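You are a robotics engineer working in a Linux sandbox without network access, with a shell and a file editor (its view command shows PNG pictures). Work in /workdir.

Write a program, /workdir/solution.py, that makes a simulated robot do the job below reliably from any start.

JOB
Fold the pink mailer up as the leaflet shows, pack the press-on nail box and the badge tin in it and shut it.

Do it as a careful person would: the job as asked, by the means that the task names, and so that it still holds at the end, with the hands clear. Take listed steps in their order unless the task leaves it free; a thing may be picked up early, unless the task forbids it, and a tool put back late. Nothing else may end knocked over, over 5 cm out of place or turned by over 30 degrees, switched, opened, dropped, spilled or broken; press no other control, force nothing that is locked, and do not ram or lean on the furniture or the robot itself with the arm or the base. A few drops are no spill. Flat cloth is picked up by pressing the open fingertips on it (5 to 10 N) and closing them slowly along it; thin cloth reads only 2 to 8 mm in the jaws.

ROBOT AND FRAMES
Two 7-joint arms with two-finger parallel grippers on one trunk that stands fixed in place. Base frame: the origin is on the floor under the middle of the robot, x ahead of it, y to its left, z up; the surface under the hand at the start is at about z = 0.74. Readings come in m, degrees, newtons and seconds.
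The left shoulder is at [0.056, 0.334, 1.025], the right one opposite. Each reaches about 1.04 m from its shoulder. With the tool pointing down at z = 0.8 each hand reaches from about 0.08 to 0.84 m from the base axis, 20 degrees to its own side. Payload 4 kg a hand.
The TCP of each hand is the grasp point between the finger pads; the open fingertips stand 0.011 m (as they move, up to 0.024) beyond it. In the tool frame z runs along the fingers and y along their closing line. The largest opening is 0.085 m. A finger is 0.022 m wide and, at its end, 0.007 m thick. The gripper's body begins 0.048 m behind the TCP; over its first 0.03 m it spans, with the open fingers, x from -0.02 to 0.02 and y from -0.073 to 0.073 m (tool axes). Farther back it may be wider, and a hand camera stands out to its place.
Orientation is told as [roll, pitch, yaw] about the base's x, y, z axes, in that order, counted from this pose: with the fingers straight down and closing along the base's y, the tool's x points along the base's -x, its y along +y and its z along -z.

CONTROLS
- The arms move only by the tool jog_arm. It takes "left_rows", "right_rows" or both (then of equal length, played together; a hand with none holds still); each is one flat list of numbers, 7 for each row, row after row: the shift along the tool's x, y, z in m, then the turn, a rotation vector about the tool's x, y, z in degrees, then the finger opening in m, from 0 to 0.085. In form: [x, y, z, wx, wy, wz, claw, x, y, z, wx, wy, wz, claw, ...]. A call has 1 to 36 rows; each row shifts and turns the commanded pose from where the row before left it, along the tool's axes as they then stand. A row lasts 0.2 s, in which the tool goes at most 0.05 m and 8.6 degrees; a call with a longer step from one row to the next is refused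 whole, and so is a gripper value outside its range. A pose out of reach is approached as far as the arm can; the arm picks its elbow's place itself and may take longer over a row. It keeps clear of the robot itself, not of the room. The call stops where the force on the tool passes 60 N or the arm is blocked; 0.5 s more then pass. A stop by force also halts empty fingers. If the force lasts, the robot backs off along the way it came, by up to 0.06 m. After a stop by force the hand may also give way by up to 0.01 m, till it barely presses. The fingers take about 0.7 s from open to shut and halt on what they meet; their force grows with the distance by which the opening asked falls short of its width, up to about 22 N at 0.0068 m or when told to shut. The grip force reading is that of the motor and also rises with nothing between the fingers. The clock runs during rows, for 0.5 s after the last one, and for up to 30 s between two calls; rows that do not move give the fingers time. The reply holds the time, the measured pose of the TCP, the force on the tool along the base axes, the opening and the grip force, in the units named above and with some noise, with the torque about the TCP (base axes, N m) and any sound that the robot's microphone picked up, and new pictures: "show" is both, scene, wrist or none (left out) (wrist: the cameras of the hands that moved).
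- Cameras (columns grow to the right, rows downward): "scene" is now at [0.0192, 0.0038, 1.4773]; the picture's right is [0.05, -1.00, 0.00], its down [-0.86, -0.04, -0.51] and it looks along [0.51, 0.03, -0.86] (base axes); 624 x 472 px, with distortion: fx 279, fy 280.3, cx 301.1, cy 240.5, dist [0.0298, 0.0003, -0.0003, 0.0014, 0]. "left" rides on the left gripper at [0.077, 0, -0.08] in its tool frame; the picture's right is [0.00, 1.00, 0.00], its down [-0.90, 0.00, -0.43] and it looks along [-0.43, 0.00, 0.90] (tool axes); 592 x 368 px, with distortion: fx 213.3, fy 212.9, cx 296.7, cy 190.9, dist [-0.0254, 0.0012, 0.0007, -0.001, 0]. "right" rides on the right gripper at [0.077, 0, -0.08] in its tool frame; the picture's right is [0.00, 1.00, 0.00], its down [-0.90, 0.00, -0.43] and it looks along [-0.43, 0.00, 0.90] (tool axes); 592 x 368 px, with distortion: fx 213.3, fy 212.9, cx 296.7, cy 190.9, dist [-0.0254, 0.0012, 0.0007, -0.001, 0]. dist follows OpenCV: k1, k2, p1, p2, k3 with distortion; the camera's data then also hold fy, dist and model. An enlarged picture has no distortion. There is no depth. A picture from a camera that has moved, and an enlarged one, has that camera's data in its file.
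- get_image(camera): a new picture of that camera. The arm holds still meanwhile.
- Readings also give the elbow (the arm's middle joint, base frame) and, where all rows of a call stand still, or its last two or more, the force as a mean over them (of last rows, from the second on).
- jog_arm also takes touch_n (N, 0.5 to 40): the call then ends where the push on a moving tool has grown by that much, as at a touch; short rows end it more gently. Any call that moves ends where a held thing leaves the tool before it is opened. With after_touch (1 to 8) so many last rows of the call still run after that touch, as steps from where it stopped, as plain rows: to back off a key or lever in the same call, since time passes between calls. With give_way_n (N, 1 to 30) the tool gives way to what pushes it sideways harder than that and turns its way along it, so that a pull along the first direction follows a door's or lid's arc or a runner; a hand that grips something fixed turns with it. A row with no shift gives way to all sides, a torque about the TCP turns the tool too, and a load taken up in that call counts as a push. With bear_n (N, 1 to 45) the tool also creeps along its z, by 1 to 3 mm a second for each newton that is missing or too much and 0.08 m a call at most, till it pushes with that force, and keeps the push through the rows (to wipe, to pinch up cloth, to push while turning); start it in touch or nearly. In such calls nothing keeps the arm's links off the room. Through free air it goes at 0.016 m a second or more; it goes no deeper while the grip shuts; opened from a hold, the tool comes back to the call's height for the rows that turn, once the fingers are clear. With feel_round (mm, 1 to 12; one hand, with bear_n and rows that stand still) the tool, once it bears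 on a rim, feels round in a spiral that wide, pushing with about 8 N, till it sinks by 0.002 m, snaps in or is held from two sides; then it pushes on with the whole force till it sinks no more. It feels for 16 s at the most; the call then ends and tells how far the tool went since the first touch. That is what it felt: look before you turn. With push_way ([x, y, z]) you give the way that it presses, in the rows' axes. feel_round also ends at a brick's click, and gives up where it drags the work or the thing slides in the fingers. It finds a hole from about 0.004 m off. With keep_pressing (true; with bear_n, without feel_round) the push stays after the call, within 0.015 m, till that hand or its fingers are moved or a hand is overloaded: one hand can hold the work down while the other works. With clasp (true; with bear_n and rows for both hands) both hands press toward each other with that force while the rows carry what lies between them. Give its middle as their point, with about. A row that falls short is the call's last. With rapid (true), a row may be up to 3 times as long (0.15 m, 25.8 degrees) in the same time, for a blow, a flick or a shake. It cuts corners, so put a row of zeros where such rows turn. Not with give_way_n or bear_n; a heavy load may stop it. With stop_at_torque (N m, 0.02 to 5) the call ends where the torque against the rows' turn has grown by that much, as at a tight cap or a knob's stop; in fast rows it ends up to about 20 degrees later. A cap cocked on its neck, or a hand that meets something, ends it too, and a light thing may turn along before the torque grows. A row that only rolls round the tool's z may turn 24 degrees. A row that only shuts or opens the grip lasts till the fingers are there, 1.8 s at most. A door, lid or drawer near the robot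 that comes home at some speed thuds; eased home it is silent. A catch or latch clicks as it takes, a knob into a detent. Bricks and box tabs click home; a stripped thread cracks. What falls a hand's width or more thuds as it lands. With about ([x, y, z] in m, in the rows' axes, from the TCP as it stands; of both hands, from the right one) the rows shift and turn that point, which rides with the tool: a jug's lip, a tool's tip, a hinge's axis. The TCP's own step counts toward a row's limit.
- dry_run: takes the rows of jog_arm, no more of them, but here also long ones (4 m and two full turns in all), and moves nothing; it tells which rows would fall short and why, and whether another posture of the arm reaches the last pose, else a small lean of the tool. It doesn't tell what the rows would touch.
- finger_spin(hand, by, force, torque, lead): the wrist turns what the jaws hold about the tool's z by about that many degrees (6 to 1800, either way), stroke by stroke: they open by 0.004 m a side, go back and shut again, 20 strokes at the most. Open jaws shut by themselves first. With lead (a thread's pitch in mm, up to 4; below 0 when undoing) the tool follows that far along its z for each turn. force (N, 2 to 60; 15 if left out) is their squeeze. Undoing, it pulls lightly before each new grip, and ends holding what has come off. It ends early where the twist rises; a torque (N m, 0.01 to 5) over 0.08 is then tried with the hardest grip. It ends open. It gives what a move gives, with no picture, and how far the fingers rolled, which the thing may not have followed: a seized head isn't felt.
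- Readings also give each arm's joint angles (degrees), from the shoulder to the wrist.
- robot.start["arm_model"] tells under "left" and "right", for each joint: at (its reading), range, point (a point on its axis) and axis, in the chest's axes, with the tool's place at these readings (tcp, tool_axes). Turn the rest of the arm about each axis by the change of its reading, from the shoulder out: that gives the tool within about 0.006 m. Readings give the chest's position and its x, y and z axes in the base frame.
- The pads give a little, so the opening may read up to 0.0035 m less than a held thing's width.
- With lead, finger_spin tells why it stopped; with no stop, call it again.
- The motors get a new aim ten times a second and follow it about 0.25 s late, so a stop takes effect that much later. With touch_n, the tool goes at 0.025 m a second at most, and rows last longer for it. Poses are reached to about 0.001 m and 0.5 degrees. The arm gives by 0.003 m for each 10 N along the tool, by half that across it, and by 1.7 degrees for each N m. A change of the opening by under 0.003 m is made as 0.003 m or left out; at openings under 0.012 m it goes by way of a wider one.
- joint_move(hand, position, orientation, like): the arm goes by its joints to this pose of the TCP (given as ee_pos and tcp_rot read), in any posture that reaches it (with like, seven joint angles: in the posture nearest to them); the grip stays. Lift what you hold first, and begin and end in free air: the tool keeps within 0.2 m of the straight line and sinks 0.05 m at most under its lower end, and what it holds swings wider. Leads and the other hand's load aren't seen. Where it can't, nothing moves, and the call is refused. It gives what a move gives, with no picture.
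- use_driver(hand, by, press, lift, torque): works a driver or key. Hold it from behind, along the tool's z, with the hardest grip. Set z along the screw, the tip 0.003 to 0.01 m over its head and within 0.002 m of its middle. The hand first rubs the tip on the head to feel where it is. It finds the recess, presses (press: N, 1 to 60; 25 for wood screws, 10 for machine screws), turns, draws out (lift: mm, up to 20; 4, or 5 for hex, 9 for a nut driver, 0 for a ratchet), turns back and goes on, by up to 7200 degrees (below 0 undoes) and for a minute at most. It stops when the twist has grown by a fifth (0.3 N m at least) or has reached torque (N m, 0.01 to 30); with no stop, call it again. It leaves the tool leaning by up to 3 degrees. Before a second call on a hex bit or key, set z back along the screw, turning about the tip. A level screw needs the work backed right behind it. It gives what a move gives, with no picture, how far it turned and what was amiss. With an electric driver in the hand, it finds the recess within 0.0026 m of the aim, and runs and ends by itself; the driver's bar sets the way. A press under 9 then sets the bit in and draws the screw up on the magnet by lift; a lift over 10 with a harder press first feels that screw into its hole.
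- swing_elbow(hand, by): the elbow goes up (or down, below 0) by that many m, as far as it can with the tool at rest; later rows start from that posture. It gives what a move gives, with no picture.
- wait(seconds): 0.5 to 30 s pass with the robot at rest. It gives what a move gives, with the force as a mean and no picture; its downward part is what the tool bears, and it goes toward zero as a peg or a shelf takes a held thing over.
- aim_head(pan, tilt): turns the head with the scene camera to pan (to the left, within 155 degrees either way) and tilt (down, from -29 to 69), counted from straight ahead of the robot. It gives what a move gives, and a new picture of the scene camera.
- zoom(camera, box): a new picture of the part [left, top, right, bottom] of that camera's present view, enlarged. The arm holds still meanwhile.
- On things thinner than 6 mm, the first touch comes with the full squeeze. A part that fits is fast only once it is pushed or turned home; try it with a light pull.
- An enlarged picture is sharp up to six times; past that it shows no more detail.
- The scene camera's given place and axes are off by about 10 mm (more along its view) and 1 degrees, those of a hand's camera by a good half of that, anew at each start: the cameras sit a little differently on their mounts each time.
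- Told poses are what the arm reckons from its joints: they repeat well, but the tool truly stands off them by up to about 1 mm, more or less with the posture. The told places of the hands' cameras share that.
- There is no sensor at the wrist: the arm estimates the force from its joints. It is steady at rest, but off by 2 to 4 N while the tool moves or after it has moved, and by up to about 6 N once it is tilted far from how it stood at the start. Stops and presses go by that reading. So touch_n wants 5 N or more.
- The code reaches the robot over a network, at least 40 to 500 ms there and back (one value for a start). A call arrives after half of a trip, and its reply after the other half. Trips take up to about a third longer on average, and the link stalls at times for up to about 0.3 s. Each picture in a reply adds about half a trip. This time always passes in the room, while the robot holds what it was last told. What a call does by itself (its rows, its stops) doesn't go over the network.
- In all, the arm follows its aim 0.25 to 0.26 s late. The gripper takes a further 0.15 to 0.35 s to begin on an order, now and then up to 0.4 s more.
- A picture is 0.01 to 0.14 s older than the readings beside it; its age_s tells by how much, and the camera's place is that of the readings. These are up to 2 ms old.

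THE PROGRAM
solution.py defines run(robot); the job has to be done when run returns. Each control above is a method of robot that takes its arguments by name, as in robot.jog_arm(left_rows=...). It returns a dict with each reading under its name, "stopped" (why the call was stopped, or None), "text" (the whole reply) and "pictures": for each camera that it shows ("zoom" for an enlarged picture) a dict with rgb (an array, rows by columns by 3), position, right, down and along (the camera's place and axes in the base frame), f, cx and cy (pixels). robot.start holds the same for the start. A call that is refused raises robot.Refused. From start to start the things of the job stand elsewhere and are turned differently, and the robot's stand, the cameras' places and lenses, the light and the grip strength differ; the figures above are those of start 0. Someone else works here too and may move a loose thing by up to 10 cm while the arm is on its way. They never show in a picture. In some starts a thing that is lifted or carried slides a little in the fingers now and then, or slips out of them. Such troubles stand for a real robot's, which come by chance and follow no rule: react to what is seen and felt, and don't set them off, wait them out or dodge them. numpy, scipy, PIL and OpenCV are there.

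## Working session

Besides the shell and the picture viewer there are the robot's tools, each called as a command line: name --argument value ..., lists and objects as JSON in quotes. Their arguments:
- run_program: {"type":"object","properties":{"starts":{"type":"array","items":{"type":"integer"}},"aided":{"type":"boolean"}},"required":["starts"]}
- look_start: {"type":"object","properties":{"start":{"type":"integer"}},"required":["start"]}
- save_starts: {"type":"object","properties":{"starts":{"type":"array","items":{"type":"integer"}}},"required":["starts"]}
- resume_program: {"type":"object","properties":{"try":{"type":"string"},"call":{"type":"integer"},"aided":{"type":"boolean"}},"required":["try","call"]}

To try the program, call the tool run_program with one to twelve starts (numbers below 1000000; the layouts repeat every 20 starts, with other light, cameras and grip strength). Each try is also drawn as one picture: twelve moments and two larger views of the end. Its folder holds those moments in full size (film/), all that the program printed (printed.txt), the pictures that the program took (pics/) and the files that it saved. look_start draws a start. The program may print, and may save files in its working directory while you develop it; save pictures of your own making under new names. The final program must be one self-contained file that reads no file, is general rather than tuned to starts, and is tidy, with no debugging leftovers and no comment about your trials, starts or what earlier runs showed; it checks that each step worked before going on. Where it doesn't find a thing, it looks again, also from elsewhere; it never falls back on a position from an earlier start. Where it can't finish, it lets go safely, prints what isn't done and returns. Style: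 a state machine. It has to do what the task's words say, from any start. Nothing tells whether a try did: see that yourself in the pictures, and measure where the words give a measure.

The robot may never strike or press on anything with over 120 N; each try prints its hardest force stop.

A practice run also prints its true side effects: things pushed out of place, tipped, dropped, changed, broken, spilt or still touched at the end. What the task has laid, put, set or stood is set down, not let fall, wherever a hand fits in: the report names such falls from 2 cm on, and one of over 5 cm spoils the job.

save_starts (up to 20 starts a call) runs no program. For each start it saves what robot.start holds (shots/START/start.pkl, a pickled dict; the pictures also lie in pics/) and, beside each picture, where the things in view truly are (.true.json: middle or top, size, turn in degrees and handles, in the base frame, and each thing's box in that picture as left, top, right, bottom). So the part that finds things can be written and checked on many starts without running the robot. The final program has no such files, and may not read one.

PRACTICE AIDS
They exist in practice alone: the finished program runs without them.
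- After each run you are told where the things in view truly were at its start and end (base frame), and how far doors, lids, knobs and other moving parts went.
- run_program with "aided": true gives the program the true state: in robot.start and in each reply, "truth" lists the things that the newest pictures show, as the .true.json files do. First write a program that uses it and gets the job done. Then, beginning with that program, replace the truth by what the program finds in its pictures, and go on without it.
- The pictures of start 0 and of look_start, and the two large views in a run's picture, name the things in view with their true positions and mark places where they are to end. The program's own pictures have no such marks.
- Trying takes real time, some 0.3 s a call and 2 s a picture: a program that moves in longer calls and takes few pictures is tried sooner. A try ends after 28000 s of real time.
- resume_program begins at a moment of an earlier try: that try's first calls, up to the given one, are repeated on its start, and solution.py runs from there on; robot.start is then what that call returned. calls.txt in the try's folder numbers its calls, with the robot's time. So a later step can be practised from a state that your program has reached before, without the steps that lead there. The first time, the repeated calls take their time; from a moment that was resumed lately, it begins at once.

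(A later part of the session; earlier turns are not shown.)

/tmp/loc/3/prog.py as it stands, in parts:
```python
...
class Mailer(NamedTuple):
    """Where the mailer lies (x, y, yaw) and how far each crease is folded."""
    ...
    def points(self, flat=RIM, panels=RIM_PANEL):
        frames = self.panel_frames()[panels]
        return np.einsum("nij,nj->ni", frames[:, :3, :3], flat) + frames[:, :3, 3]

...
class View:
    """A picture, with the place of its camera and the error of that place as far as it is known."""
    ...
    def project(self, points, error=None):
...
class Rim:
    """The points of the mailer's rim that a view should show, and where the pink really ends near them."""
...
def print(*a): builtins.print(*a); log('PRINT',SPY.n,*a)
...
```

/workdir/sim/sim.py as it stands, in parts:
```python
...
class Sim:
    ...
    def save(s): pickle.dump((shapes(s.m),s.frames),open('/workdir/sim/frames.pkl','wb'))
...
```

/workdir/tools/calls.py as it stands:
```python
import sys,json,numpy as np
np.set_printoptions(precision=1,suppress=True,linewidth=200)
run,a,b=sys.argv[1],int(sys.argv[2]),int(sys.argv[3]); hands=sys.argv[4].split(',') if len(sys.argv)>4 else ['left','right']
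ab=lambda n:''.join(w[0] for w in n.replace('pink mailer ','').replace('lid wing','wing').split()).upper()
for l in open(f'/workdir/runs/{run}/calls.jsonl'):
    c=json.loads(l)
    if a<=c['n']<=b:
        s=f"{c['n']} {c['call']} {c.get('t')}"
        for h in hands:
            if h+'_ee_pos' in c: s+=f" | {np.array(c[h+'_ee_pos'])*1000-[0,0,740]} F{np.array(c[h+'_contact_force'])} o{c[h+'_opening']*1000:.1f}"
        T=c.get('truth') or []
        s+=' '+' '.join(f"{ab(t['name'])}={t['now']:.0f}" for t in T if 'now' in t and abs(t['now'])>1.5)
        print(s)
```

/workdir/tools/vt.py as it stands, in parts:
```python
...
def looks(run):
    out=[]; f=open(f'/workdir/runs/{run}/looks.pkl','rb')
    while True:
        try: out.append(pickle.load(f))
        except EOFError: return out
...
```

```bash
cd /workdir; for s in 105 109 113 115; do echo == $s; grep -n -B4 -A7 "PRINT" runs/046_start$s/log.txt | head -14 | cut -c1-220; done; python - <<'E'
import json,glob
for d in sorted(glob.glob('/workdir/runs/046_*')):
    T={}
    for l in open(d+'/calls.jsonl'):
        r=json.loads(l)
        for t in r.get('truth') or []: T[t['name'].replace('pink mailer ','')]=(r['n'],t)
    print(d[-3:],r['n'],{k:(T[k][0],T[k][1].get('now',T[k][1].get('centre'))) for k in ('lid','tuck flap','back wall','front wall','badge tin')})
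E
```

```text
== 105
57-  packed nail box [-37.5   2.5] [array([-37.9,   3.5,  12. ])]
58-  packed badge tin [35.8  6. ] [array([36.1,  6.5, 12. ])]
59-372 FOLD shut the lid
60-  look 392 891.2 [425.3  -0.1 -89. ] err [ 0.3  0.9 -0.2] FW=89 BW=93 L=79 TF=85 ag 0.84 0.78
61:PRINT 392 CHECK: the lid stands at only 79 degrees
62-  look 399 909.5 [425.3  -0.3 -89. ] err [ 0.3  0.7 -0.3] FW=89 BW=93 L=86 TF=86 ag 0.90 0.94
63-399 FOLD shut the lid
64-  look 416 947.7 [425.3  -0.2 -89. ] err [0.7 0.5 0.1] FW=89 BW=93 L=86 TF=86 ag 0.90 0.94
65-416 DONE 
66:PRINT 416 The mailer is folded, packed and shut.
== 109
24-168 FOLD fold the left front ear
25-  look 182 400.9 [444.7   1.2 -89.7] err [1.7 0.6 0.3] FW=80 BW=82 L=2 LFE=90/89 ag 0.93 0.80
26-183 FOLD fold the left back ear
27-   REFUSED joint_move it found no way there; nothing moved
28:PRINT 196 CHECK: it found no way there; nothing moved
29-  look 206 463.6 [443.9   1.4 -89.8] err [1.6 0.7 0.5] FW=80 BW=75 L=2 LBE=90/90 ag 0.94 0.87
30-207 FOLD fold the left back ear
31-  look 221 506.4 [442.8   1.3 -89.9] err [1.5 0.7 0.4] FW=80 BW=74 L=2 LBE=90/90 ag 0.94 0.87
32-222 FOLD fold the right front ear
33-  look 235 538.4 [441.4   1.7 -89.8] err [1.7 0.7 0.5] FW=80 BW=74 L=3 RFE=90/89 ag 0.93 0.80
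34-236 FOLD fold the right back ear
35-  look 249 573.7 [439.9   1.9 -89.7] err [1.9 0.9 0.3] FW=80 BW=74 L=4 RBE=92/92 ag 0.93 0.87
--
64-  packed nail box [-38.9   2.4] [array([-39.1,   3.3,  12. ])]
== 113
39-284 FOLD fold the right wing
40-  look 297 718.8 [433.7  -1.3 -90.4] err [ 1.7  0.  -0.4] FW=89 BW=89 L=0 RW=98/98 ag 0.87 0.33
41-298 PACK [array([ 530.9, -422.2,    0. ]), array([498.6, 345. , 105.7])]
42-   !! 307 737.0 jog_arm stopped in row 14 (left hand): the held thing left the tool; the commanded pose is now the measured one []
43:PRINT 307 PACK: stopped in row 14 (left hand): the held thing left the tool; the commanded pose is now the measured one
44-  look 315 751.2 [433.7  -1.4 -90.4] err [ 1.7 -0.  -0.4] FW=89 BW=89 L=-2 TF=6 ag 0.90 0.94 lag[-0.9 -0.3 -0.9] o54.5
45-  packed nail box None [array([-210. ,  -44.3,    9. ])]
46-323 PACK [array([ 530.5, -422.1,    0. ]), array([395. , 209.6,  12.3])]
47-  look 338 790.6 [436.   -1.3 -90.7] err [ 2.   0.  -0.7] FW=89 BW=89 L=-2 ag 0.90 0.90 lag[0.  1.  0.6] o54.5
48-  packed nail box [-35.9   2.6] [array([-37.4,   2.5,  12. ])]
49-  packed nail box [-35.9   2.6] [array([-37.4,   2.5,  12. ])]
50-341 PACK [array([ 530.5, -422.1,    0. ])]
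--
58-  packed nail box [-36.8   1.9] [array([-37.5,   2. ,  12. ])]
== 115
36-271 FOLD fold the right wing
37-  look 284 586.4 [431.7  -0.2 -89.3] err [ 0.4 -0.9  0.4] FW=89 BW=89 L=0 RW=98/98 ag 0.89 0.33
38-285 PACK [array([576.5, 316. ,  56. ]), array([ 551.5, -307.4,    0. ])]
39-   !! 294 598.1 jog_arm stopped in row 7 (left hand): the held thing left the tool; the commanded pose is now the measured one []
40:PRINT 294 PACK: stopped in row 7 (left hand): the held thing left the tool; the commanded pose is now the measured one
41-  look 302 611.2 [431.8  -0.3 -89.3] err [ 0.5 -1.   0.4] FW=89 BW=89 L=-2 TF=6 ag 0.92 0.94 lag[-0.1 -0.2 -0.4] o54.2
42-  packed nail box None [array([-235.1,   15.2,    9. ])]
43-310 PACK [array([443.5, 234.6,  21.8]), array([ 551.5, -307.4,    0. ])]
44-  look 325 639.1 [434.2  -0.2 -89.6] err [ 1.2 -0.9  0.4] FW=89 BW=89 L=-2 ag 0.94 0.94 lag[-0.  -0.3 -0.3] o54.2
45-  packed nail box [-32.9   2. ] [array([-36.2,   4. ,  12. ])]
46-  packed nail box [-32.8   2. ] [array([-36.2,   4. ,  12. ])]
47-328 PACK [array([ 551.5, -307.4,    0. ])]
--
55-  packed badge tin [37.5  5.2] [array([37.1,  5. , 12. ])]
100 369 {'lid': (367, 91.4), 'tuck flap': (367, 88.2), 'back wall': (367, 91.3), 'front wall': (367, 89.2), 'badge tin': (369, [0.432, -0.038, 0.752])}
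101 362 {'lid': (360, 91.4), 'tuck flap': (360, 88.2), 'back wall': (360, 91.3), 'front wall': (360, 89.2), 'badge tin': (362, [0.43, -0.038, 0.752])}
102 375 {'lid': (373, 91.4), 'tuck flap': (373, 88.1), 'back wall': (373, 91.3), 'front wall': (373, 89.2), 'badge tin': (375, [0.43, -0.037, 0.752])}
104 370 {'lid': (368, 91.4), 'tuck flap': (368, 88.2), 'back wall': (368, 91.3), 'front wall': (368, 89.2), 'badge tin': (370, [0.422, -0.04, 0.752])}
105 416 {'lid': (414, 91.4), 'tuck flap': (414, 88.1), 'back wall': (414, 91.2), 'front wall': (414, 89.2), 'badge tin': (416, [0.431, -0.039, 0.752])}
106 350 {'lid': (348, 91.4), 'tuck flap': (348, 88.2), 'back wall': (348, 91.3), 'front wall': (348, 89.2), 'badge tin': (350, [0.428, -0.034, 0.752])}
108 374 {'lid': (372, 91.4), 'tuck flap': (372, 88.2), 'back wall': (372, 91.3), 'front wall': (372, 89.2), 'badge tin': (374, [0.43, -0.038, 0.752])}
109 440 {'lid': (438, 91.4), 'tuck flap': (438, 88.1), 'back wall': (438, 91.2), 'front wall': (438, 89.2), 'badge tin': (440, [0.436, -0.036, 0.752])}
113 395 {'lid': (393, 91.4), 'tuck flap': (393, 88.1), 'back wall': (393, 91.2), 'front wall': (393, 89.2), 'badge tin': (395, [0.434, -0.038, 0.752])}
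115 382 {'lid': (380, 91.4), 'tuck flap': (380, 88.1), 'back wall': (380, 91.2), 'front wall': (380, 89.2), 'badge tin': (382, [0.429, -0.039, 0.752])}
116 425 {'lid': (423, 91.4), 'tuck flap': (423, 88.1), 'back wall': (423, 91.2), 'front wall': (423, 89.2), 'badge tin': (425, [0.472, -0.038, 0.752])}
117 390 {'lid': (388, 91.4), 'tuck flap': (388, 88.1), 'back wall': (388, 91.2), 'front wall': (388, 89.2), 'badge tin': (390, [0.433, -0.039, 0.752])}
```

```bash
cd /workdir && python - <<'E'
import json
for run,a,b in (('046_start109',176,222),):
  for l in open(f'runs/{run}/calls.jsonl'):
    r=json.loads(l)
    if a<=r['n']<=b and 'left_joint angles' in r: print(r['n'],r['call'],r['t'],r['left_ee_pos'],r['left_joint angles'],r['left_elbow'],'|',[round(x) for x in r['right_joint angles']])
E
grep -c joint_move runs/046_*/calls.txt runs/044_*/calls.txt | tr '\n' ' '
```

```text
176 jog_arm 384.6 [0.4214, 0.0691, 0.7768] [-16.9, 66.1, -70.4, 111.1, 66.3, 46.8, 97.8] [0.423, 0.45, 1.2011] | [-3, 65, -68, 112, 88, 55, 72]
177 wait 389.4 [0.4213, 0.0693, 0.7769] [-16.9, 66.1, -70.4, 111.1, 66.3, 46.9, 97.8] [0.4231, 0.4511, 1.2011] | [-3, 65, -68, 112, 88, 55, 72]
178 jog_arm 392.3 [0.4184, 0.1791, 0.8445] [-38.2, 53.2, -78.0, 124.7, 66.4, 42.5, 100.8] [0.315, 0.5441, 1.2817] | [-3, 65, -68, 112, 88, 55, 72]
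179 jog_arm 396.2 [0.4246, 0.2691, 0.9631] [-57.3, 55.4, -98.3, 108.1, 42.0, 70.7, 129.8] [0.2349, 0.6251, 1.2691] | [-54, 64, -106, 107, 50, 79, 122]
180 jog_arm 399.3 [0.3804, 0.4206, 0.9964] [-75.5, 25.4, -81.6, 107.5, 26.8, 70.5, 75.2] [0.093, 0.502, 1.407] | [-75, 35, -92, 107, 36, 77, 63]
181 joint_move 400.9 [0.3803, 0.4204, 0.9961] [-75.8, 35.4, -92.7, 107.6, 36.4, 77.0, 63.4] [0.1069, 0.564, 1.372] | [-75, 35, -92, 108, 36, 77, 63]
185 jog_arm 408.2 [0.4232, 0.2697, 0.9624] [-55.0, 63.9, -106.5, 108.5, 49.7, 78.6, 121.1] [0.2639, 0.6449, 1.215] | [-5, 57, -75, 111, 76, 59, 77]
187 jog_arm 409.8 [0.4233, 0.2698, 0.9624] [-55.0, 63.9, -106.5, 108.5, 49.7, 78.6, 121.1] [0.2639, 0.645, 1.216] | [-3, 64, -69, 112, 86, 55, 72]
188 jog_arm 411.1 [0.4228, 0.2696, 0.9626] [-55.0, 63.9, -106.5, 108.5, 49.7, 78.6, 121.1] [0.2639, 0.645, 1.216] | [-3, 64, -68, 112, 87, 54, 72]
190 jog_arm 414.7 [0.5251, 0.1322, 0.7712] [-41.6, 87.3, -77.9, 101.2, 57.1, 41.7, 87.3] [0.3669, 0.6159, 1.051] | [-3, 64, -68, 112, 87, 54, 72]
191 jog_arm 419.9 [0.4692, 0.0773, 0.7744] [-33.7, 72.7, -61.7, 121.1, 106.1, 12.2, 31.7] [0.3882, 0.5591, 1.1551] | [-3, 64, -68, 112, 87, 54, 72]
192 wait 424.7 [0.4695, 0.0774, 0.7744] [-33.7, 72.6, -61.7, 121.1, 106.1, 12.2, 31.7] [0.388, 0.5588, 1.1559] | [-3, 64, -68, 112, 87, 54, 72]
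193 jog_arm 428.4 [0.4649, 0.1877, 0.842] [-25.5, 42.1, -20.4, 115.8, 128.3, -41.5, 3.6] [0.311, 0.4561, 1.339] | [-3, 64, -68, 112, 87, 54, 72]
194 jog_arm 432.4 [0.4239, 0.2692, 0.9624] [-20.9, 15.9, -17.1, 109.3, 161.7, -58.4, 14.2] [0.1639, 0.3759, 1.43] | [-54, 63, -105, 108, 49, 78, 123]
195 jog_arm 435.7 [0.3802, 0.4194, 0.9965] [17.0, 7.0, 37.1, 110.0, 175.1, -64.4, -67.8] [0.114, 0.32, 1.4419] | [-75, 34, -91, 107, 35, 76, 64]
197 jog_arm 440.1 [0.4233, 0.2694, 0.9968] [10.8, 12.1, 21.9, 106.9, 153.7, -67.8, 21.6] [0.1502, 0.319, 1.4361] | [-54, 61, -108, 104, 46, 82, 123]
198 jog_arm 443.4 [0.4646, 0.1876, 0.9958] [6.5, 22.3, 23.5, 108.8, 124.8, -74.3, -7.2] [0.221, 0.318, 1.4129] | [-9, 45, -86, 95, 54, 72, 96]
199 jog_arm 446.4 [0.469, 0.0765, 0.9958] [20.5, 18.7, 19.0, 114.6, 114.0, -56.6, -9.6] [0.1899, 0.2871, 1.423] | [-10, 45, -86, 95, 54, 72, 96]
200 jog_arm 451.0 [0.5248, 0.1321, 0.9966] [11.5, 29.8, 21.4, 95.8, 122.2, -75.8, -17.7] [0.2679, 0.293, 1.389] | [-10, 45, -86, 95, 54, 72, 96]
201 jog_arm 454.4 [0.4233, 0.2701, 0.9964] [10.2, 12.2, 21.1, 106.7, 154.0, -67.8, 21.6] [0.1509, 0.3198, 1.4361] | [-10, 45, -86, 95, 54, 72, 96]
202 jog_arm 456.0 [0.4234, 0.2697, 0.9964] [10.3, 12.2, 21.1, 106.6, 154.1, -67.8, 21.4] [0.151, 0.3189, 1.436] | [-10, 45, -86, 95, 54, 72, 96]
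203 jog_arm 457.4 [0.4234, 0.2696, 0.9964] [10.3, 12.2, 21.1, 106.6, 154.1, -67.8, 21.4] [0.151, 0.3189, 1.436] | [-10, 44, -86, 97, 54, 71, 94]
204 jog_arm 462.7 [0.38, 0.4205, 0.9963] [14.8, 6.9, 34.8, 110.0, 175.4, -64.4, -68.2] [0.114, 0.3218, 1.4419] | [-76, 34, -91, 108, 35, 76, 65]
205 jog_arm 463.6 [0.38, 0.4203, 0.9965] [14.8, 6.9, 34.8, 110.0, 175.4, -64.4, -68.2] [0.114, 0.3218, 1.4419] | [-76, 34, -91, 108, 35, 76, 65]
209 jog_arm 470.3 [0.4229, 0.2694, 0.9633] [9.6, 14.8, 20.8, 110.4, 151.9, -62.7, 25.1] [0.1691, 0.3172, 1.4311] | [-4, 56, -74, 111, 76, 58, 77]
211 jog_arm 471.9 [0.423, 0.2693, 0.9633] [9.6, 14.8, 20.8, 110.4, 151.9, -62.7, 25.1] [0.1691, 0.3172, 1.4311] | [-2, 63, -67, 112, 85, 54, 72]
212 jog_arm 473.2 [0.4225, 0.2692, 0.9635] [9.6, 14.8, 20.8, 110.4, 151.9, -62.7, 25.1] [0.1691, 0.3172, 1.4311] | [-2, 63, -66, 112, 87, 53, 72]
214 jog_arm 476.9 [0.5242, 0.132, 0.7712] [5.3, 53.5, 12.1, 103.1, 107.4, -58.7, 11.0] [0.3981, 0.304, 1.274] | [-2, 63, -66, 112, 87, 53, 72]
215 jog_arm 481.3 [0.4683, 0.0768, 0.7754] [9.7, 48.6, 5.4, 122.6, 80.7, -47.3, 38.5] [0.372, 0.2822, 1.303] | [-2, 63, -66, 112, 87, 53, 72]
216 wait 486.0 [0.4683, 0.0768, 0.7756] [9.7, 48.6, 5.4, 122.6, 80.7, -47.3, 38.6] [0.373, 0.2821, 1.303] | [-2, 63, -66, 112, 87, 53, 72]
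217 jog_arm 488.9 [0.4637, 0.1878, 0.8422] [-1.0, 40.1, 14.3, 116.8, 112.3, -60.3, 17.2] [0.3321, 0.3411, 1.3461] | [-2, 63, -66, 112, 87, 53, 71]
218 jog_arm 492.2 [0.4229, 0.2697, 0.9628] [7.9, 14.7, 19.0, 110.5, 152.0, -62.3, 25.1] [0.1691, 0.321, 1.4312] | [-55, 62, -105, 108, 48, 77, 123]
219 jog_arm 495.5 [0.3804, 0.4206, 0.9964] [15.0, 7.2, 35.2, 109.7, 175.3, -64.8, -68.0] [0.1161, 0.3219, 1.4421] | [-76, 33, -90, 108, 34, 76, 66]
220 joint_move 506.4 [0.3794, 0.4201, 0.9963] [-75.7, 35.2, -92.5, 107.6, 36.2, 77.0, 63.4] [0.1072, 0.5629, 1.3721] | [-76, 33, -90, 108, 34, 76, 66]
runs/046_start100/calls.txt:4 runs/046_start101/calls.txt:9 runs/046_start102/calls.txt:5 runs/046_start104/calls.txt:6 runs/046_start105/calls.txt:6 runs/046_start106/calls.txt:4 runs/046_start108/calls.txt:5 runs/046_start109/calls.txt:12 runs/046_start113/calls.txt:5 runs/046_start115/calls.txt:4 runs/046_start116/calls.txt:7 runs/046_start117/calls.txt:6 runs/044_start10/calls.txt:6 runs/044_start11/calls.txt:7 runs/044_start12/calls.txt:10 runs/044_start3/calls.txt:14 runs/044_start34/calls.txt:6 runs/044_start7/calls.txt:5 
```

```bash
cd /workdir && cat src/b_vision.py src/b_vision2.py src/d_eyes.py
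```

```text
# ---------------------------------------------------------------- seeing

TINT = 12
ITEM_HEIGHT = 18


class View:
    """A picture, with the place of its camera and the error of that place as far as it is known."""

    def __init__(self, picture, camera, error):
        self.camera, self.error = camera, error
        self.rgb = np.asarray(picture["rgb"], np.float32)
        self.told = frame(from_base(picture["position"]),
                          np.column_stack([picture[axis] for axis in ("right", "down", "along")]))
        self.focal = vec(picture["f"], picture.get("fy") or picture["f"])
        self.centre = vec(picture["cx"], picture["cy"])
        self.distortion = np.zeros(5) if picture.get("dist") is None else picture["dist"]
        self.smooth = cv2.GaussianBlur(self.rgb, (0, 0), 0.8)
        # Well over 0 on the mailer, well under 0 on the green table, near 0 on cut edges and arms.
        self.pink = self.smooth @ np.float32([1, -2, 1])

    def pose(self, error=None):
        error = self.error if error is None else error
        return self.told @ frame(error[:3], cv2.Rodrigues(np.radians(error[3:]))[0])

    @property
    def eye(self):
        return self.pose()[:3, 3]

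    def project(self, points, error=None):
        local = apply(np.linalg.inv(self.pose(error)), points)
        x, y = np.moveaxis(np.clip(local[..., :2] / np.maximum(local[..., 2:], 1), -3, 3), -1, 0)
        k1, k2, p1, p2, k3 = self.distortion
        r2 = np.minimum(x * x + y * y, 4)
        radial = 1 + r2 * (k1 + r2 * (k2 + r2 * k3))
        return self.centre + self.focal * np.stack([x * radial + 2 * p1 * x * y + p2 * (r2 + 2 * x * x),
                                                    y * radial + 2 * p2 * x * y + p1 * (r2 + 2 * y * y)], -1)

    def shows(self, pixels, margin=4):
        return np.all((pixels > margin) & (pixels < np.subtract(self.pink.shape[::-1], margin)), axis=-1)

    def from_above(self, image, grid):
        """The image at a grid of points in the table frame."""
        return cv2.remap(image, self.project(grid).astype(np.float32), None, cv2.INTER_LINEAR)


def level_grid(low, high, height, step):
    x, y = np.mgrid[low[0]:high[0]:step, low[1]:high[1]:step]
    return np.stack([x, y, np.full(x.shape, height)], axis=-1).astype(float)


def sample(image, pixels, order=1):
    return map_coordinates(image, np.moveaxis(pixels, -1, 0)[::-1], order=order)


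class Rim:
    """The points of the mailer's rim that a view should show, and where the pink really ends near them."""

    def __init__(self, view, mailer, reach):
        self.view = view
        self.find(*self.choose(mailer), reach)

    def choose(self, mailer):
        """Keep the points in sight that lie on the outline or beside a cut edge that faces the camera."""
        eye, turns = self.view.eye, mailer.panel_frames()[RIM_PANEL, :3, :3]
        outward, normal = np.einsum("nij,nj->ni", turns, RIM_NORMALS), turns[:, :, 2]
        sight, along = unit(eye - mailer.points()), np.cross(outward, normal)
        across = unit(np.cross(sight, along))
        across *= np.sign(dot(across, outward))
        round_crease = dot(across, outward) * RIM_NORMALS + dot(across, normal) * Z
        flat = RIM + HALF_CARD * np.where(RIM_IS_CUT[:, None], np.sign(dot(sight, normal)) * Z, round_crease)
        points = mailer.points(flat)
        in_sight = self.view.shows(self.view.project(points)) & (mailer.card_before(eye, points - 2 * outward) < 4)
        on_outline = np.isinf(mailer.card_before(eye, points + 4 * across))
        by_cut_edge = RIM_IS_CUT & (dot(outward, sight)[:, 0] > 0.5)
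        edge_on = np.abs(dot(normal, sight)[:, 0]) < 0.07
        keep = in_sight & (on_outline | by_cut_edge) & ~edge_on
        self.flat, self.panels = flat[keep], RIM_PANEL[keep]
        return points[keep], along[keep], across[keep]

    def find(self, points, along, across, reach):
        """Look across the rim, up to reach either way, for the steepest drop in pink."""
        pixels = self.view.project(points)
        normals = unit(self.view.project(points + along) - pixels)[:, ::-1] * [1, -1]
        per_mm = dot(self.view.project(points + across) - pixels, normals)
        self.normals = normals * np.sign(per_mm)
        steps = np.linspace(-1, 1, 49)
        offsets = steps * np.maximum(reach * np.abs(per_mm), 2)
        lines = pixels[:, None] + offsets[..., None] * self.normals[:, None]
        inner, outer = (np.maximum(sample(self.view.pink, lines + d * self.normals[:, None]), -15) for d in (-1.2, 1.2))
        drop = (inner - outer) * (inner > 15) * (1 - 0.3 * steps ** 2)
        best = drop.argmax(axis=1)
        self.found = (drop.max(axis=1) > 12) & (np.abs(steps[best]) < 1)
        self.pixels = lines[np.arange(len(lines)), best]

    def misfit(self, mailer, error):
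        pixels = self.view.project(mailer.points(self.flat, self.panels), error)
        return dot(pixels - self.pixels, self.normals)[self.found, 0]


def fit_mailer(views, guess, creases=(), calibrate=False, reaches=(14, 9, 5, 3, 2)):
    """Fit the mailer's place and these creases to its rim; with calibrate, the cameras' errors too."""
    errors = {view.camera: view.error for view in views} if calibrate else {}
    values = np.concatenate([guess.place, [guess.folds.get(name, 0) for name in creases], *errors.values()])
    split = 3 + len(creases)
    expected = np.r_[values[:split], np.zeros(6 * len(errors))]
    spread = vec(30, 30, 10, *[6] * len(creases), *[8, 8, 12, 1, 1, 1] * len(errors))

    def unpack(values):
        return (Mailer(values[:3], guess.folds).folded(dict(zip(creases, values[3:split]))),
                dict(zip(errors, values[split:].reshape(-1, 6))))

    def residuals(values, rims, softness):
        mailer, errors = unpack(values)
        misfit = np.concatenate([rim.misfit(mailer, errors.get(rim.view.camera)) for rim in rims])
        return np.r_[misfit / (1 + (misfit / softness) ** 2) ** 0.4, (values - expected) / spread]

    for reach in reaches:
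        rims = [Rim(view, unpack(values)[0], reach) for view in views]
        values = least_squares(residuals, values, args=(rims, reach / 3), x_scale=spread, max_nfev=8).x
        for view in views:
            view.error = unpack(values)[1].get(view.camera, view.error)
    return unpack(values)[0]


def agreement(views, mailer, panels=PANELS):
    """The share of these panels' rim that is seen where it should be."""
    numbers = [list(PANELS).index(name) for name in panels]
    rims = [Rim(view, mailer, 2) for view in views]
    found = np.concatenate([rim.found[np.isin(rim.panels, numbers)] for rim in rims])
    return (found.sum() + 1) / (len(found) + 3)


def search_mailer(views, guess, reach, swing):
    """Try places and turns round the guess for the one at which the card covers most pink."""
    inside = Mailer(np.zeros(3), guess.folds).points(RIM - 6 * RIM_NORMALS)[::6]
    spots = level_grid(guess.place[:2] - reach, guess.place[:2] + reach + 1, 0, 10).reshape(-1, 1, 3)
    yaws = guess.place[2] + np.arange(-swing, swing + 1, 5)
    cover = np.zeros((len(yaws), len(spots)))
    for view in views:
        is_pink = cv2.GaussianBlur(np.clip(view.pink / 30, -1, 1), (0, 0), 2)
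        cover += [sample(is_pink, view.project(spots + inside @ turn(Z, yaw).T), 0).mean(axis=1) for yaw in yaws]
    yaw, spot = np.unravel_index(cover.argmax(), cover.shape)
    return Mailer(vec(*spots[spot, 0, :2], yaws[yaw]), guess.folds)


def silhouette(view, mailer):
    mask = np.zeros(view.pink.shape, np.uint8)
    for panel, placed in zip(PANELS.values(), mailer.panel_frames()):
        cv2.fillConvexPoly(mask, np.int32(view.project(apply(placed, panel.corners)).round()), 1)
    return cv2.dilate(mask, np.ones((5, 5)))


def mismatch(view, mailer, rivals):
    """The share of the mailer's area that shows table, or pink where only the rival folds would put card."""
    shape = silhouette(view, mailer)
    only_rivals = np.max([silhouette(view, mailer.folded(folds)) for folds in rivals], axis=0) > shape
    leaflet_row = view.project(vec(*mailer.place[:2], 0) + 170 * X)[1] if view.camera == "scene" else 0
    only_rivals[:max(0, int(leaflet_row))] = False
    wrong = (cv2.erode(shape, np.ones((5, 5))) & (view.pink < 0)) | (only_rivals & (view.pink > TINT))
    return cv2.morphologyEx(wrong, cv2.MORPH_OPEN, np.ones((5, 5))).sum() / (shape.sum() + 1)


def track_mailer(views, last, hoped):
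    """The mailer after a step that may have made the hoped folds fully, partly or not at all."""
    creases = list(dict.fromkeys([*hoped, *last.swaying()]))
    before = {name: last.folds.get(name, 0) for name in hoped}
    best, best_score = None, -np.inf
    for part in (1, 0, 0.75, 0.5, 0.25) if hoped else (1,):
        guess = last.folded({name: part * hoped[name] + (1 - part) * before[name] for name in hoped})
        fits = [fit_mailer(views, guess, creases)]
        if best_score < 0.8 and agreement(views, fits[0]) < 0.8:
            fits.append(fit_mailer(views, search_mailer(views, guess, 190, 90), creases))
        for mailer in fits:
            whole = agreement(views, mailer)
            wrong = np.mean([mismatch(view, mailer, (before, hoped)) for view in views])
            score = whole + agreement(views, mailer, hoped or PANELS) / 3 - 10 * wrong
            if whole > 0.7 and score > best_score:
                best, best_score = mailer, score
        if best_score > 1.1:
            break
    return best


def largest_patch(mask):
    count, labels, stats, _ = cv2.connectedComponentsWithStats(np.uint8(mask))
    return labels == 1 + stats[1:, cv2.CC_STAT_AREA].argmax() if count > 1 else labels > 0


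def free_span(views, mailer):
    """The x of the table's near edge, and of the first big thing behind the blank, straight ahead."""
    grid = level_grid((130, -300), (950, 300), 0, 3)
    free = np.max([view.from_above(np.uint8(view.pink < -TINT) | silhouette(view, mailer), grid)
                   for view in views], axis=0)
    taken = cv2.morphologyEx(1 - cv2.medianBlur(free, 5), cv2.MORPH_OPEN, np.ones((15, 45)))
    free = largest_patch(taken == 0)[:, np.abs(grid[0, :, 1]) < 110]
    x = grid[free.all(axis=1), 0, 0]
    if len(x) == 0 or np.ptp(x) < 350:
        raise StepFailed("no free stretch of table was seen")
    return x.min(), x.max()


def true_colours(view, grid):
    """Red, green and blue at a grid of points, with the colour cast that the table shows taken out."""
    table = view.smooth[view.pink <= np.percentile(view.pink, 15)].mean(axis=0) + 1
    warmth = np.sqrt(1.06 * table[0] / table[2])
    return np.moveaxis(view.from_above(view.smooth, grid) * [1 / warmth, 1, warmth], -1, 0)


def find_tin(view, grid, allowed, _mailer):
    """The light blue place (x, y, 0) round which the edges in a view from above best form the tin's rim."""
    step = grid[1, 0, 0] - grid[0, 0, 0]
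    image = view.from_above(view.smooth, grid)
    slope = cv2.Sobel(image, -1, 0, 1) + 1j * cv2.Sobel(image, -1, 1, 0)
    edges = np.sum(slope ** 2, axis=2)
    edges /= np.abs(edges) + 60 ** 2
    span = np.arange(-(30 // step), 30 // step + 1) * step
    offsets = span[:, None] + 1j * span
    ring = (np.abs(np.abs(offsets) - 25) < 3) * np.exp(2j * np.angle(offsets))
    match = sum(cv2.filter2D(np.float32(part(edges)), -1, np.float32(part(ring))) for part in (np.real, np.imag))
    red, green, blue = (cv2.blur(colour, (len(span) // 2,) * 2) for colour in true_colours(view, grid))
    blueness = np.minimum((np.minimum(green, blue) - red) / (green + 10), 0.25)
    match = allowed * (match / np.abs(ring).sum() + blueness)
    if match.max() < 0.65:
        return None
    return grid[largest_patch(match > 0.96 * match.max())].mean(axis=0) * [1, 1, 0]


def find_nail_box(view, grid, allowed, mailer):
    """The place (x, y, yaw of the long side) at which the box has the outline of the purple patch."""
    red, green, blue = true_colours(view, grid)
    purple = allowed & (red + blue - 2 * green > TINT) & (blue - green > 0.7 * (red - green))
    purple = cv2.morphologyEx(cv2.medianBlur(np.uint8(purple), 3), cv2.MORPH_CLOSE, np.ones((7, 7)))
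    patch = grid[largest_patch(purple)][:, :2]
    if len(patch) < 100:
        return None
    middle, _, yaw = cv2.minAreaRect(np.float32(patch))
    top, eye = grid[0, 0, 2], view.eye
    corners = np.array([(x, y, z) for x in (-45, 45) for y in (-27.5, 27.5) for z in (top - ITEM_HEIGHT, top)])
    ways = np.array([turn(Z, yaw + angle)[:2, 0] for angle in range(0, 360, 15)]).T
    just_beyond = patch[(patch @ ways).argmax(axis=0)] + 5 * ways.T
    hidden = mailer.card_before(eye, np.insert(just_beyond, 2, top, axis=1)) > 25

    def misfit(place):
        points = apply(on_table(*place), corners)
        outline = eye + (points - eye) * (top - eye[2]) / (points - eye)[:, 2:]
        excess = (outline[:, :2] @ ways).max(axis=0) - (patch @ ways).max(axis=0)
        return np.where(hidden & (excess > 0), 0.02 * excess, excess)

    fit = min((least_squares(misfit, vec(*middle, yaw + quarter), loss="soft_l1") for quarter in (0, 90)),
              key=lambda fit: fit.cost)
    return fit.x if np.abs(fit.fun).mean() < 7 else None


ITEM_FINDERS = {"nail box": find_nail_box, "badge tin": find_tin}
ITEM_RADIUS = {"nail box": 53, "badge tin": 27}


def find_on_table(name, view, mailer, low, high):
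    grid = level_grid(low, high, ITEM_HEIGHT, 1.5)
    return ITEM_FINDERS[name](view, grid, view.from_above(1 - silhouette(view, mailer), grid) > 0, mailer)


def find_in_mailer(name, view, mailer):
    grid = level_grid(mailer.place[:2] - 130, mailer.place[:2] + 130, CARD + ITEM_HEIGHT, 1)
    inside = np.all(np.abs(apply(np.linalg.inv(mailer.frame), grid))[..., :2] < (85, 55), axis=-1)
    return ITEM_FINDERS[name](view, grid, inside, mailer)


# ---------------------------------------------------------------- looking

class Eyes:
    """Looks with the head while the hands are at home, and with the hands where the head sees too little."""

    def __init__(self, robot, arms):
        self.robot, self.arms = robot, arms
        self.errors = {camera: np.zeros(6) for camera in ("scene", *SIDE_NAME.values())}
        self.head = None
        self.head_sees = True
        self.watched = None

    def aim_head(self):
        self.head = View(self.robot.aim_head(pan=0, tilt=57)["pictures"]["scene"], "scene", self.errors["scene"])

    def enlarge(self, points, whole=None):
        """A closer view of these points, from the head unless another camera's whole view is given."""
        whole = whole or self.head
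        size, error = vec(*whole.pink.shape[::-1]), self.errors[whole.camera]
        pixels = whole.project(points, error).reshape(-1, 2)
        middle, half = (pixels.max(axis=0) + pixels.min(axis=0)) / 2, size * np.max(np.ptp(pixels, axis=0) / size) / 2
        box = np.clip([middle - half, middle + half], 0, size - 1).astype(int).ravel().tolist()
        return View(self.robot.zoom(camera=whole.camera, box=box)["pictures"]["zoom"], whole.camera, error)

    def from_hand(self, side):
        name = SIDE_NAME[side]
        return View(self.robot.get_image(camera=name)["pictures"][name], name, self.errors[name])

    def from_hands(self, poses):
        self.arms.move({side: [pose] for side, pose in poses.items()})
        self.arms.wait(0.5)
        return [self.from_hand(side) for side in poses]

    def from_the_side(self, mailer):
        """The mailer's profile, which tells a shut lid from one that is ajar."""
        self.arms.work = mailer.frame
        whole, = self.from_hands({RIGHT: tips_at((200, 20, 70), leaning(65))})
        view = self.enlarge(around(mailer.points(), 30), whole)
        self.arms.go_home()
        return view

    def from_lookout(self, x, y, sides=SIDES, out=190):
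        """Views of a place from the raised hands, which go home again."""
        self.arms.work = on_table(np.clip(x, 400, 500), np.clip(y, -80, 80), -90)
        views = self.from_hands({side: tips_at((side * out, -60, 215), leaning(side * 38, 0, -side * X), 85)
                                 for side in sides})
        self.arms.go_home()
        return views

    def viewpoints(self, points):
        """Ever further looks at these points, each as a list of views."""
        if self.head_sees:
            for margin in (25, 130):
                yield [self.enlarge(around(points, margin))]
        yield self.from_lookout(*points.mean(axis=0)[:2])

    def find_blank(self):
        """The flat blank anywhere on the table, roughly."""
        for views in self.viewpoints(vec((250, -420, 0), (800, 420, 0))):
            for view in views:
                blank = fit_mailer([view], search_mailer([view], Mailer(vec(520, 0, 0), {}), 250, 180))
                if agreement([view], fit_mailer([view], blank, calibrate=True)) > 0.65:
                    return blank
        raise StepFailed("the flat mailer was not found")

    def calibrate(self, blank):
        """Find the blank's true place and each camera's error from views of it with the wrists turned."""
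        views = [self.enlarge(around(blank.points(), 50))]
        x, y, _ = apply(blank.frame, BLANK_MIDDLE)
        for side in SIDES:
            self.arms.work = on_table(min(x, 560), y, -90)
            for spot, swing in (((side * 40, 50), 70), ((side * 90, 0), 0), ((side * 40, -50), -70)):
                axes = leaning(camera=turn(Z, side * swing) @ (-side * X))
                views += self.from_hands({side: tips_at((*spot, 140), axes)})
            self.arms.go_home()
        reaches = (35, 25, 15, 9, 5, 3, 2, 2)
        views = [view for view in views if agreement([view], fit_mailer([view], blank, (), True, reaches)) > 0.65]
        if len(views) < 3:
            raise StepFailed("the hand cameras did not see the flat mailer")
        for view in views:
            view.error = np.zeros(6)
        blank = fit_mailer(views, blank, (), True, reaches)
        if min(agreement([view], blank) for view in views) < 0.55:
            raise StepFailed("the views of the flat mailer disagree")
        self.errors.update({view.camera: view.error for view in views})
        self.head_sees = views[0].camera == "scene" and agreement(views[:1], blank) > 0.8
        return blank

    def find_span(self, blank):
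        return free_span(next(self.viewpoints(vec((150, -300, 0), (900, 300, 0)))), blank)

    def find_mailer(self, last, hoped):
        points = np.r_[last.points(), last.folded(hoped).points()]
        profile = [self.from_the_side(last)] if hoped.get("lid", 0) > 45 else []
        for views in self.viewpoints(points):
            mailer = track_mailer(views + profile, last, hoped)
            if mailer:
                return mailer
        raise StepFailed("the mailer was not found")

    def find_items(self, names, mailer, span):
        """The places of these items on the table."""
        low, high = (span[0] - 20, -650), (span[1] + 50, 650)
        views, found = self.item_views(mailer, low, high), {}
        while missing := names - set(found):
            view = next(views, None)
            if view is None:
                raise StepFailed(f"the {' and the '.join(missing)} could not be found")
            places = {name: find_on_table(name, view, mailer, low, high) for name in missing}
            found |= {name: place for name, place in places.items() if place is not None}
        return found

    def item_views(self, mailer, low, high):
        if self.head_sees:
            yield self.enlarge(vec((350, low[1], 0), (350, high[1], 0), (high[0], 0, 0), (low[0], 0, 0)))
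        for side in SIDES:
            view, = self.from_hands({side: tips_at((470, -side * 330, 230), leaning(0, -side * 15, side * Y), 85)})
            self.arms.go_home()
            yield view
        yield from self.from_lookout(*mailer.place[:2])

    def find_packed(self, name, mailer):
        """An item's place in the mailer frame, or None if it isn't seen in the mailer."""
        for views in self.viewpoints(mailer.points()):
            for view in views:
                place = find_in_mailer(name, view, mailer)
                if place is not None:
                    return apply(np.linalg.inv(mailer.frame), (*place[:2], 0))[:2]
        return None

    def sees_card_at(self, side, point):
        view = self.from_hand(side)
        return sample(view.pink, view.project(apply(self.arms.work, [point])))[0] > 0

    def watch(self, mailer):
        """Remember how the mailer looks before the hands set out."""
        points = around(mailer.points(), 40)
        self.watched = (points, self.enlarge(points).pink) if self.head_sees else None

    def check_unmoved(self):
        """Fail if there is pink now where the table was, a hand's load aside: arms only ever hide pink."""
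        if self.watched:
            points, before = self.watched
            level = 0.7 * np.median(before[before > TINT])
            view = self.enlarge(points)
            gained = cv2.erode(np.uint8((before < 0) & (view.pink > level)), np.ones((3, 3)))
            if self.arms.carrying:
                load = around(apply(self.arms.measured(self.arms.carrying), [20 * Z]), 70)
                cv2.fillConvexPoly(gained, cv2.convexHull(np.int32(view.project(load[0]))), 0)
            if gained.sum() > 0.02 * np.sum(before > TINT):
                raise StepFailed("the mailer was moved")
```

```bash
cd /workdir && python tools/calls.py 046_start105 383 392 right | cut -c1-200; ls runs/046_start105/pics | tail -22; cat tools/pc.sh tools/mont.py; ls runs | tr '\n' ' '
```

```text
383 wait 872.5 | [391.8  -0.6  80.7] F[ 2.2 -1.8  7.7] o55.6 L=91 TF=88 FW=89 BW=91 LBE=90 LW=97 LIW=98 LOW=90 LWT=81 RW=97 RWT=80 LFE=89
384 jog_arm 874.9 | [390.7  -0.  145.3] F[ 0.8 -0.6 -1. ] o54.8 BW=91 LBE=90 LW=97 LIW=98 LOW=90 LWT=81 L=91 FW=89 LFE=89 TF=88 RWT=80 RW=97
385 jog_arm 878.1 | [ 411.1 -268.8  223. ] F[2.2 0.6 0.3] o0.0 LWT=81 RWT=80 LOW=90 ROW=90 LIW=98 RFE=89 LFE=89 RIW=99 LW=97 LBE=90 RW=97 RBE=90
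386 jog_arm 881.4 | [ 380.1 -420.7  256.4] F[ 0.7 -0.9 -0.9] o0.0 LWT=81 RWT=80 LOW=90 ROW=90 RFE=89 LFE=89 LIW=98 RIW=99 LBE=90 LW=97 RW=97 RBE=90
387 jog_arm 885.1 | [ 451.4 -221.2   80.9] F[3.7 0.5 0.9] o0.0 RWT=80 ROW=90 RBE=90 RIW=99 RW=97 RFE=89 L=91 BW=91 TF=88 FW=89 LW=97 LIW=98
388 wait 886.4 | [ 451.8 -222.2   80.4] F[3.7 0.2 0.7] o0.0 RWT=80 ROW=90 RBE=90 RIW=99 RFE=89 RW=97 L=91 BW=91 TF=88 FW=89 LW=97 LIW=98
389 get_image None RWT=80 ROW=90 RBE=90 RIW=99 RFE=89 RW=97 L=91 BW=91 TF=88 FW=89 LW=97 LIW=98
390 zoom None RWT=80 ROW=90 RBE=90 RIW=99 RFE=89 RW=97 L=91 BW=91 TF=88 FW=89 LW=97 LIW=98
391 jog_arm 891.2 | [ 380.  -420.2  257. ] F[ 1.2 -0.8  0.7] o0.0 LWT=81 RWT=80 LOW=90 ROW=90 RFE=89 LFE=89 LIW=98 RIW=99 LBE=90 LW=97 RW=97 RBE=90
392 zoom None LWT=81 RWT=80 LOW=90 ROW=90 RFE=89 LFE=89 LIW=98 RIW=99 LBE=90 LW=97 RW=97 RBE=90
440_right.json
440_right.png
441_zoom.json
441_zoom.png
443_zoom.json
443_zoom.png
447_right.json
447_right.png
448_zoom.json
448_zoom.png
450_zoom.json
450_zoom.png
451_zoom.json
451_zoom.png
453_zoom.json
453_zoom.png
465_right.json
465_right.png
466_zoom.json
466_zoom.png
468_zoom.json
468_zoom.png
# pc.sh RUN call... -> picture files of these calls
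d=/workdir/runs/$1; shift; for c in "$@"; do i=$(awk -v c=$c '$1<=c && ($4=="zoom"||$4=="get_image"||$4=="aim_head")' $d/calls.txt | wc -l); ls $d/pics/*.png | grep -v /000_ | sed -n "${i}p"; done
import sys
from PIL import Image, ImageDraw
def mont(files,out,cols=3,scale=1.0):
    ims=[Image.open(f).convert('RGB') for f in files]
    ims=[i.resize((int(i.width*scale),int(i.height*scale)),Image.LANCZOS) for i in ims]
    w=max(i.width for i in ims);h=max(i.height for i in ims)
    cols=min(cols,len(ims))
    W=Image.new('RGB',(w*cols,h*((len(ims)+cols-1)//cols)))
    for k,(i,f) in enumerate(zip(ims,files)):
        ImageDraw.Draw(i).text((3,3),f.split('/')[-1],fill=(255,255,0),stroke_width=1,stroke_fill=(0,0,0))
        W.paste(i,((k%cols)*w,(k//cols)*h))
    W.save(out)
if __name__=='__main__':
    mont(sys.argv[3:],'/workdir/pics/m.png',int(sys.argv[1]),float(sys.argv[2]))
002_start0 003_start15 004_start8 005_start8 006_start8 007_start8 008_start8 009_start8 010_start8 011_start8 012_start8 013_start8 014_start8 015_start8 016_start8 017_start8 018_start8 019_start8 020_start8 021_start8 022_start8 023_start8 024_start8 025_start8 026_start8 027_start10 027_start13 027_start15 027_start19 027_start2 027_start28 027_start48 027_start6 028_start8 029_start10 029_start15 029_start2 029_start39 030_start1 030_start10 030_start15 030_start3 030_start48 030_start5 030_start7 030_start9 032_start34 033_start1 033_start16 033_start8 033_start9 034_start1 034_start16 034_start2 034_start34 034_start5 034_start7 035_start7 036_start7 037_start7 038_start7 039_start7 040_start5 041_start5 042_start5 043_start5 044_start10 044_start11 044_start12 044_start3 044_start34 044_start7 045_start10 046_start100 046_start101 046_start102 046_start104 046_start105 046_start106 046_start108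 046_start109 046_start113 046_start115 046_start116 046_start117 
```

```bash
cd /workdir && cat > tools/lidchk.py <<'E'
import sys,glob,json,pickle,re,os
import numpy as np
from PIL import Image
exec(''.join(open(f).read() for f in sorted(glob.glob('/workdir/src/*.py'))))
def load(f,cam,err):
    j=json.load(open(f[:-4]+'.json')); j['rgb']=np.array(Image.open(f).convert('RGB')); return View(j,cam,err)
def cases():
    for d in sorted(glob.glob('/workdir/runs/04*'))+sorted(glob.glob('/workdir/runs/05*')):
        if not os.path.exists(d+'/looks.pkl'): continue
        C=[json.loads(l) for l in open(d+'/calls.jsonl')]
        pics=[p for p in sorted(glob.glob(d+'/pics/*.png')) if '/000_' not in p]
        pc=[c for c in C if c['call'] in('zoom','get_image','aim_head')]
        pics=pics[len(pics)-len(pc):]
        P={c['n']:p for c,p in zip(pc,pics)}
        L=[];f=open(d+'/looks.pkl','rb')
        try:
            while 1: L.append(pickle.load(f))
        except EOFError: pass
        for i in range(2,len(C)-2):
            if C[i]['call']=='zoom' and C[i-1]['call']=='get_image' and C[i-2]['call']=='wait' and C[i+1]['call']=='jog_arm':
                prev=[l for l in L if l[0]<C[i]['n']]; nxt=[l for l in L if l[0]>C[i]['n']]
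                if not nxt: continue
                last=(prev or nxt)[-1 if prev else 0]; errs=nxt[0][2]
                tr={t['name'][12:]:t.get('now') for t in C[i].get('truth') or []}
                side=load(P[C[i]['n']],'right',errs['right'])
                rest=[c for c in C[i+1:] if c['n']<=nxt[0][0] and c['n'] in P]
                if rest[0]['call']=='zoom': top=[load(P[rest[0]['n']],'scene',errs['scene'])]
                else: top=[load(P[c['n']],cam,errs[cam]) for c,cam in zip(rest,('left','right'))]
                yield d.split('/')[-1],C[i]['n'],tr.get('lid'),tr.get('back wall'),Mailer(*last[1]),Mailer(*nxt[0][1]),top,side,P[C[i]['n']]
def draw(view,m):
    im=np.uint8(view.rgb).copy(); r=Rim(view,m,2)
    for p,f in zip(view.project(m.points(r.flat,r.panels)),r.found): cv2.circle(im,tuple(int(round(x)) for x in p),2,(0,255,255) if f else (255,0,0),-1)
    return im
if __name__=='__main__':
    ims=[]
    for name,n,tl,tb,last,got,top,side,p in cases():
        print(name,n,tl,tb,'read %.0f %.0f'%(got.folds['lid'],got.folds['back wall']),p.split('/')[-1])
        if name=='046_start105' and n<395 or (tl and tl<88 and len(ims)<1): ims.append(np.hstack([cv2.resize(draw(side,got),(760,472)),draw(top[0],got)]))
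    Image.fromarray(np.vstack(ims)).save('/workdir/pics/m.png')
E
python tools/lidchk.py
```

```text
040_start5 75 91.4 91.2 read 90 93 479_zoom.png
043_start5 64 91.4 91.2 read 84 92 469_zoom.png
043_start5 71 91.4 91.2 read 86 93 476_zoom.png
043_start5 88 91.4 91.2 read 86 93 494_zoom.png
043_start5 95 91.4 91.2 read 86 93 501_zoom.png
043_start5 112 91.4 91.2 read 85 93 519_zoom.png
043_start5 119 91.4 91.2 read 86 93 526_zoom.png
043_start5 136 91.4 91.2 read 86 93 543_zoom.png
043_start5 143 91.4 91.2 read 86 93 551_zoom.png
043_start5 160 91.4 91.2 read 86 93 568_zoom.png
044_start10 406 91.4 91.3 read 86 92 457_zoom.png
044_start11 409 91.4 91.3 read 85 92 460_zoom.png
044_start12 435 91.4 91.2 read 84 92 489_zoom.png
044_start3 453 91.4 91.3 read 85 92 507_zoom.png
044_start34 577 91.4 91.2 read 86 93 635_zoom.png
044_start7 367 91.4 91.3 read 86 92 414_zoom.png
046_start100 367 91.4 91.3 read 86 93 418_zoom.png
046_start101 360 91.4 91.3 read 85 92 408_zoom.png
046_start102 373 91.4 91.3 read 86 92 422_zoom.png
046_start104 368 91.4 91.3 read 86 92 417_zoom.png
046_start105 390 91.4 91.2 read 79 93 441_zoom.pngTraceback (most recent call last):
  File "/workdir/tools/lidchk.py", line 38, in <module>
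    if name=='046_start105' and n<395 or (tl and tl<88 and len(ims)<1): ims.append(np.hstack([cv2.resize(draw(side,got),(760,472)),draw(top[0],got)]))
                                                                                   ~~~~~~~~~^^^^^^^^^^^^^^^^^^^^^^^^^^^^^^^^^^^^^^^^^^^^^^^^^^^^^^^^^
    return _nx.concatenate(arrs, 1, dtype=dtype, casting=casting)
           ~~~~~~~~~~~~~~~^^^^^^^^^^^^^^^^^^^^^^^^^^^^^^^^^^^^^^^
ValueError: all the input array dimensions except for the concatenation axis must match exactly, but along dimension 0, the array at index 0 has size 472 and the array at index 1 has size 471
```

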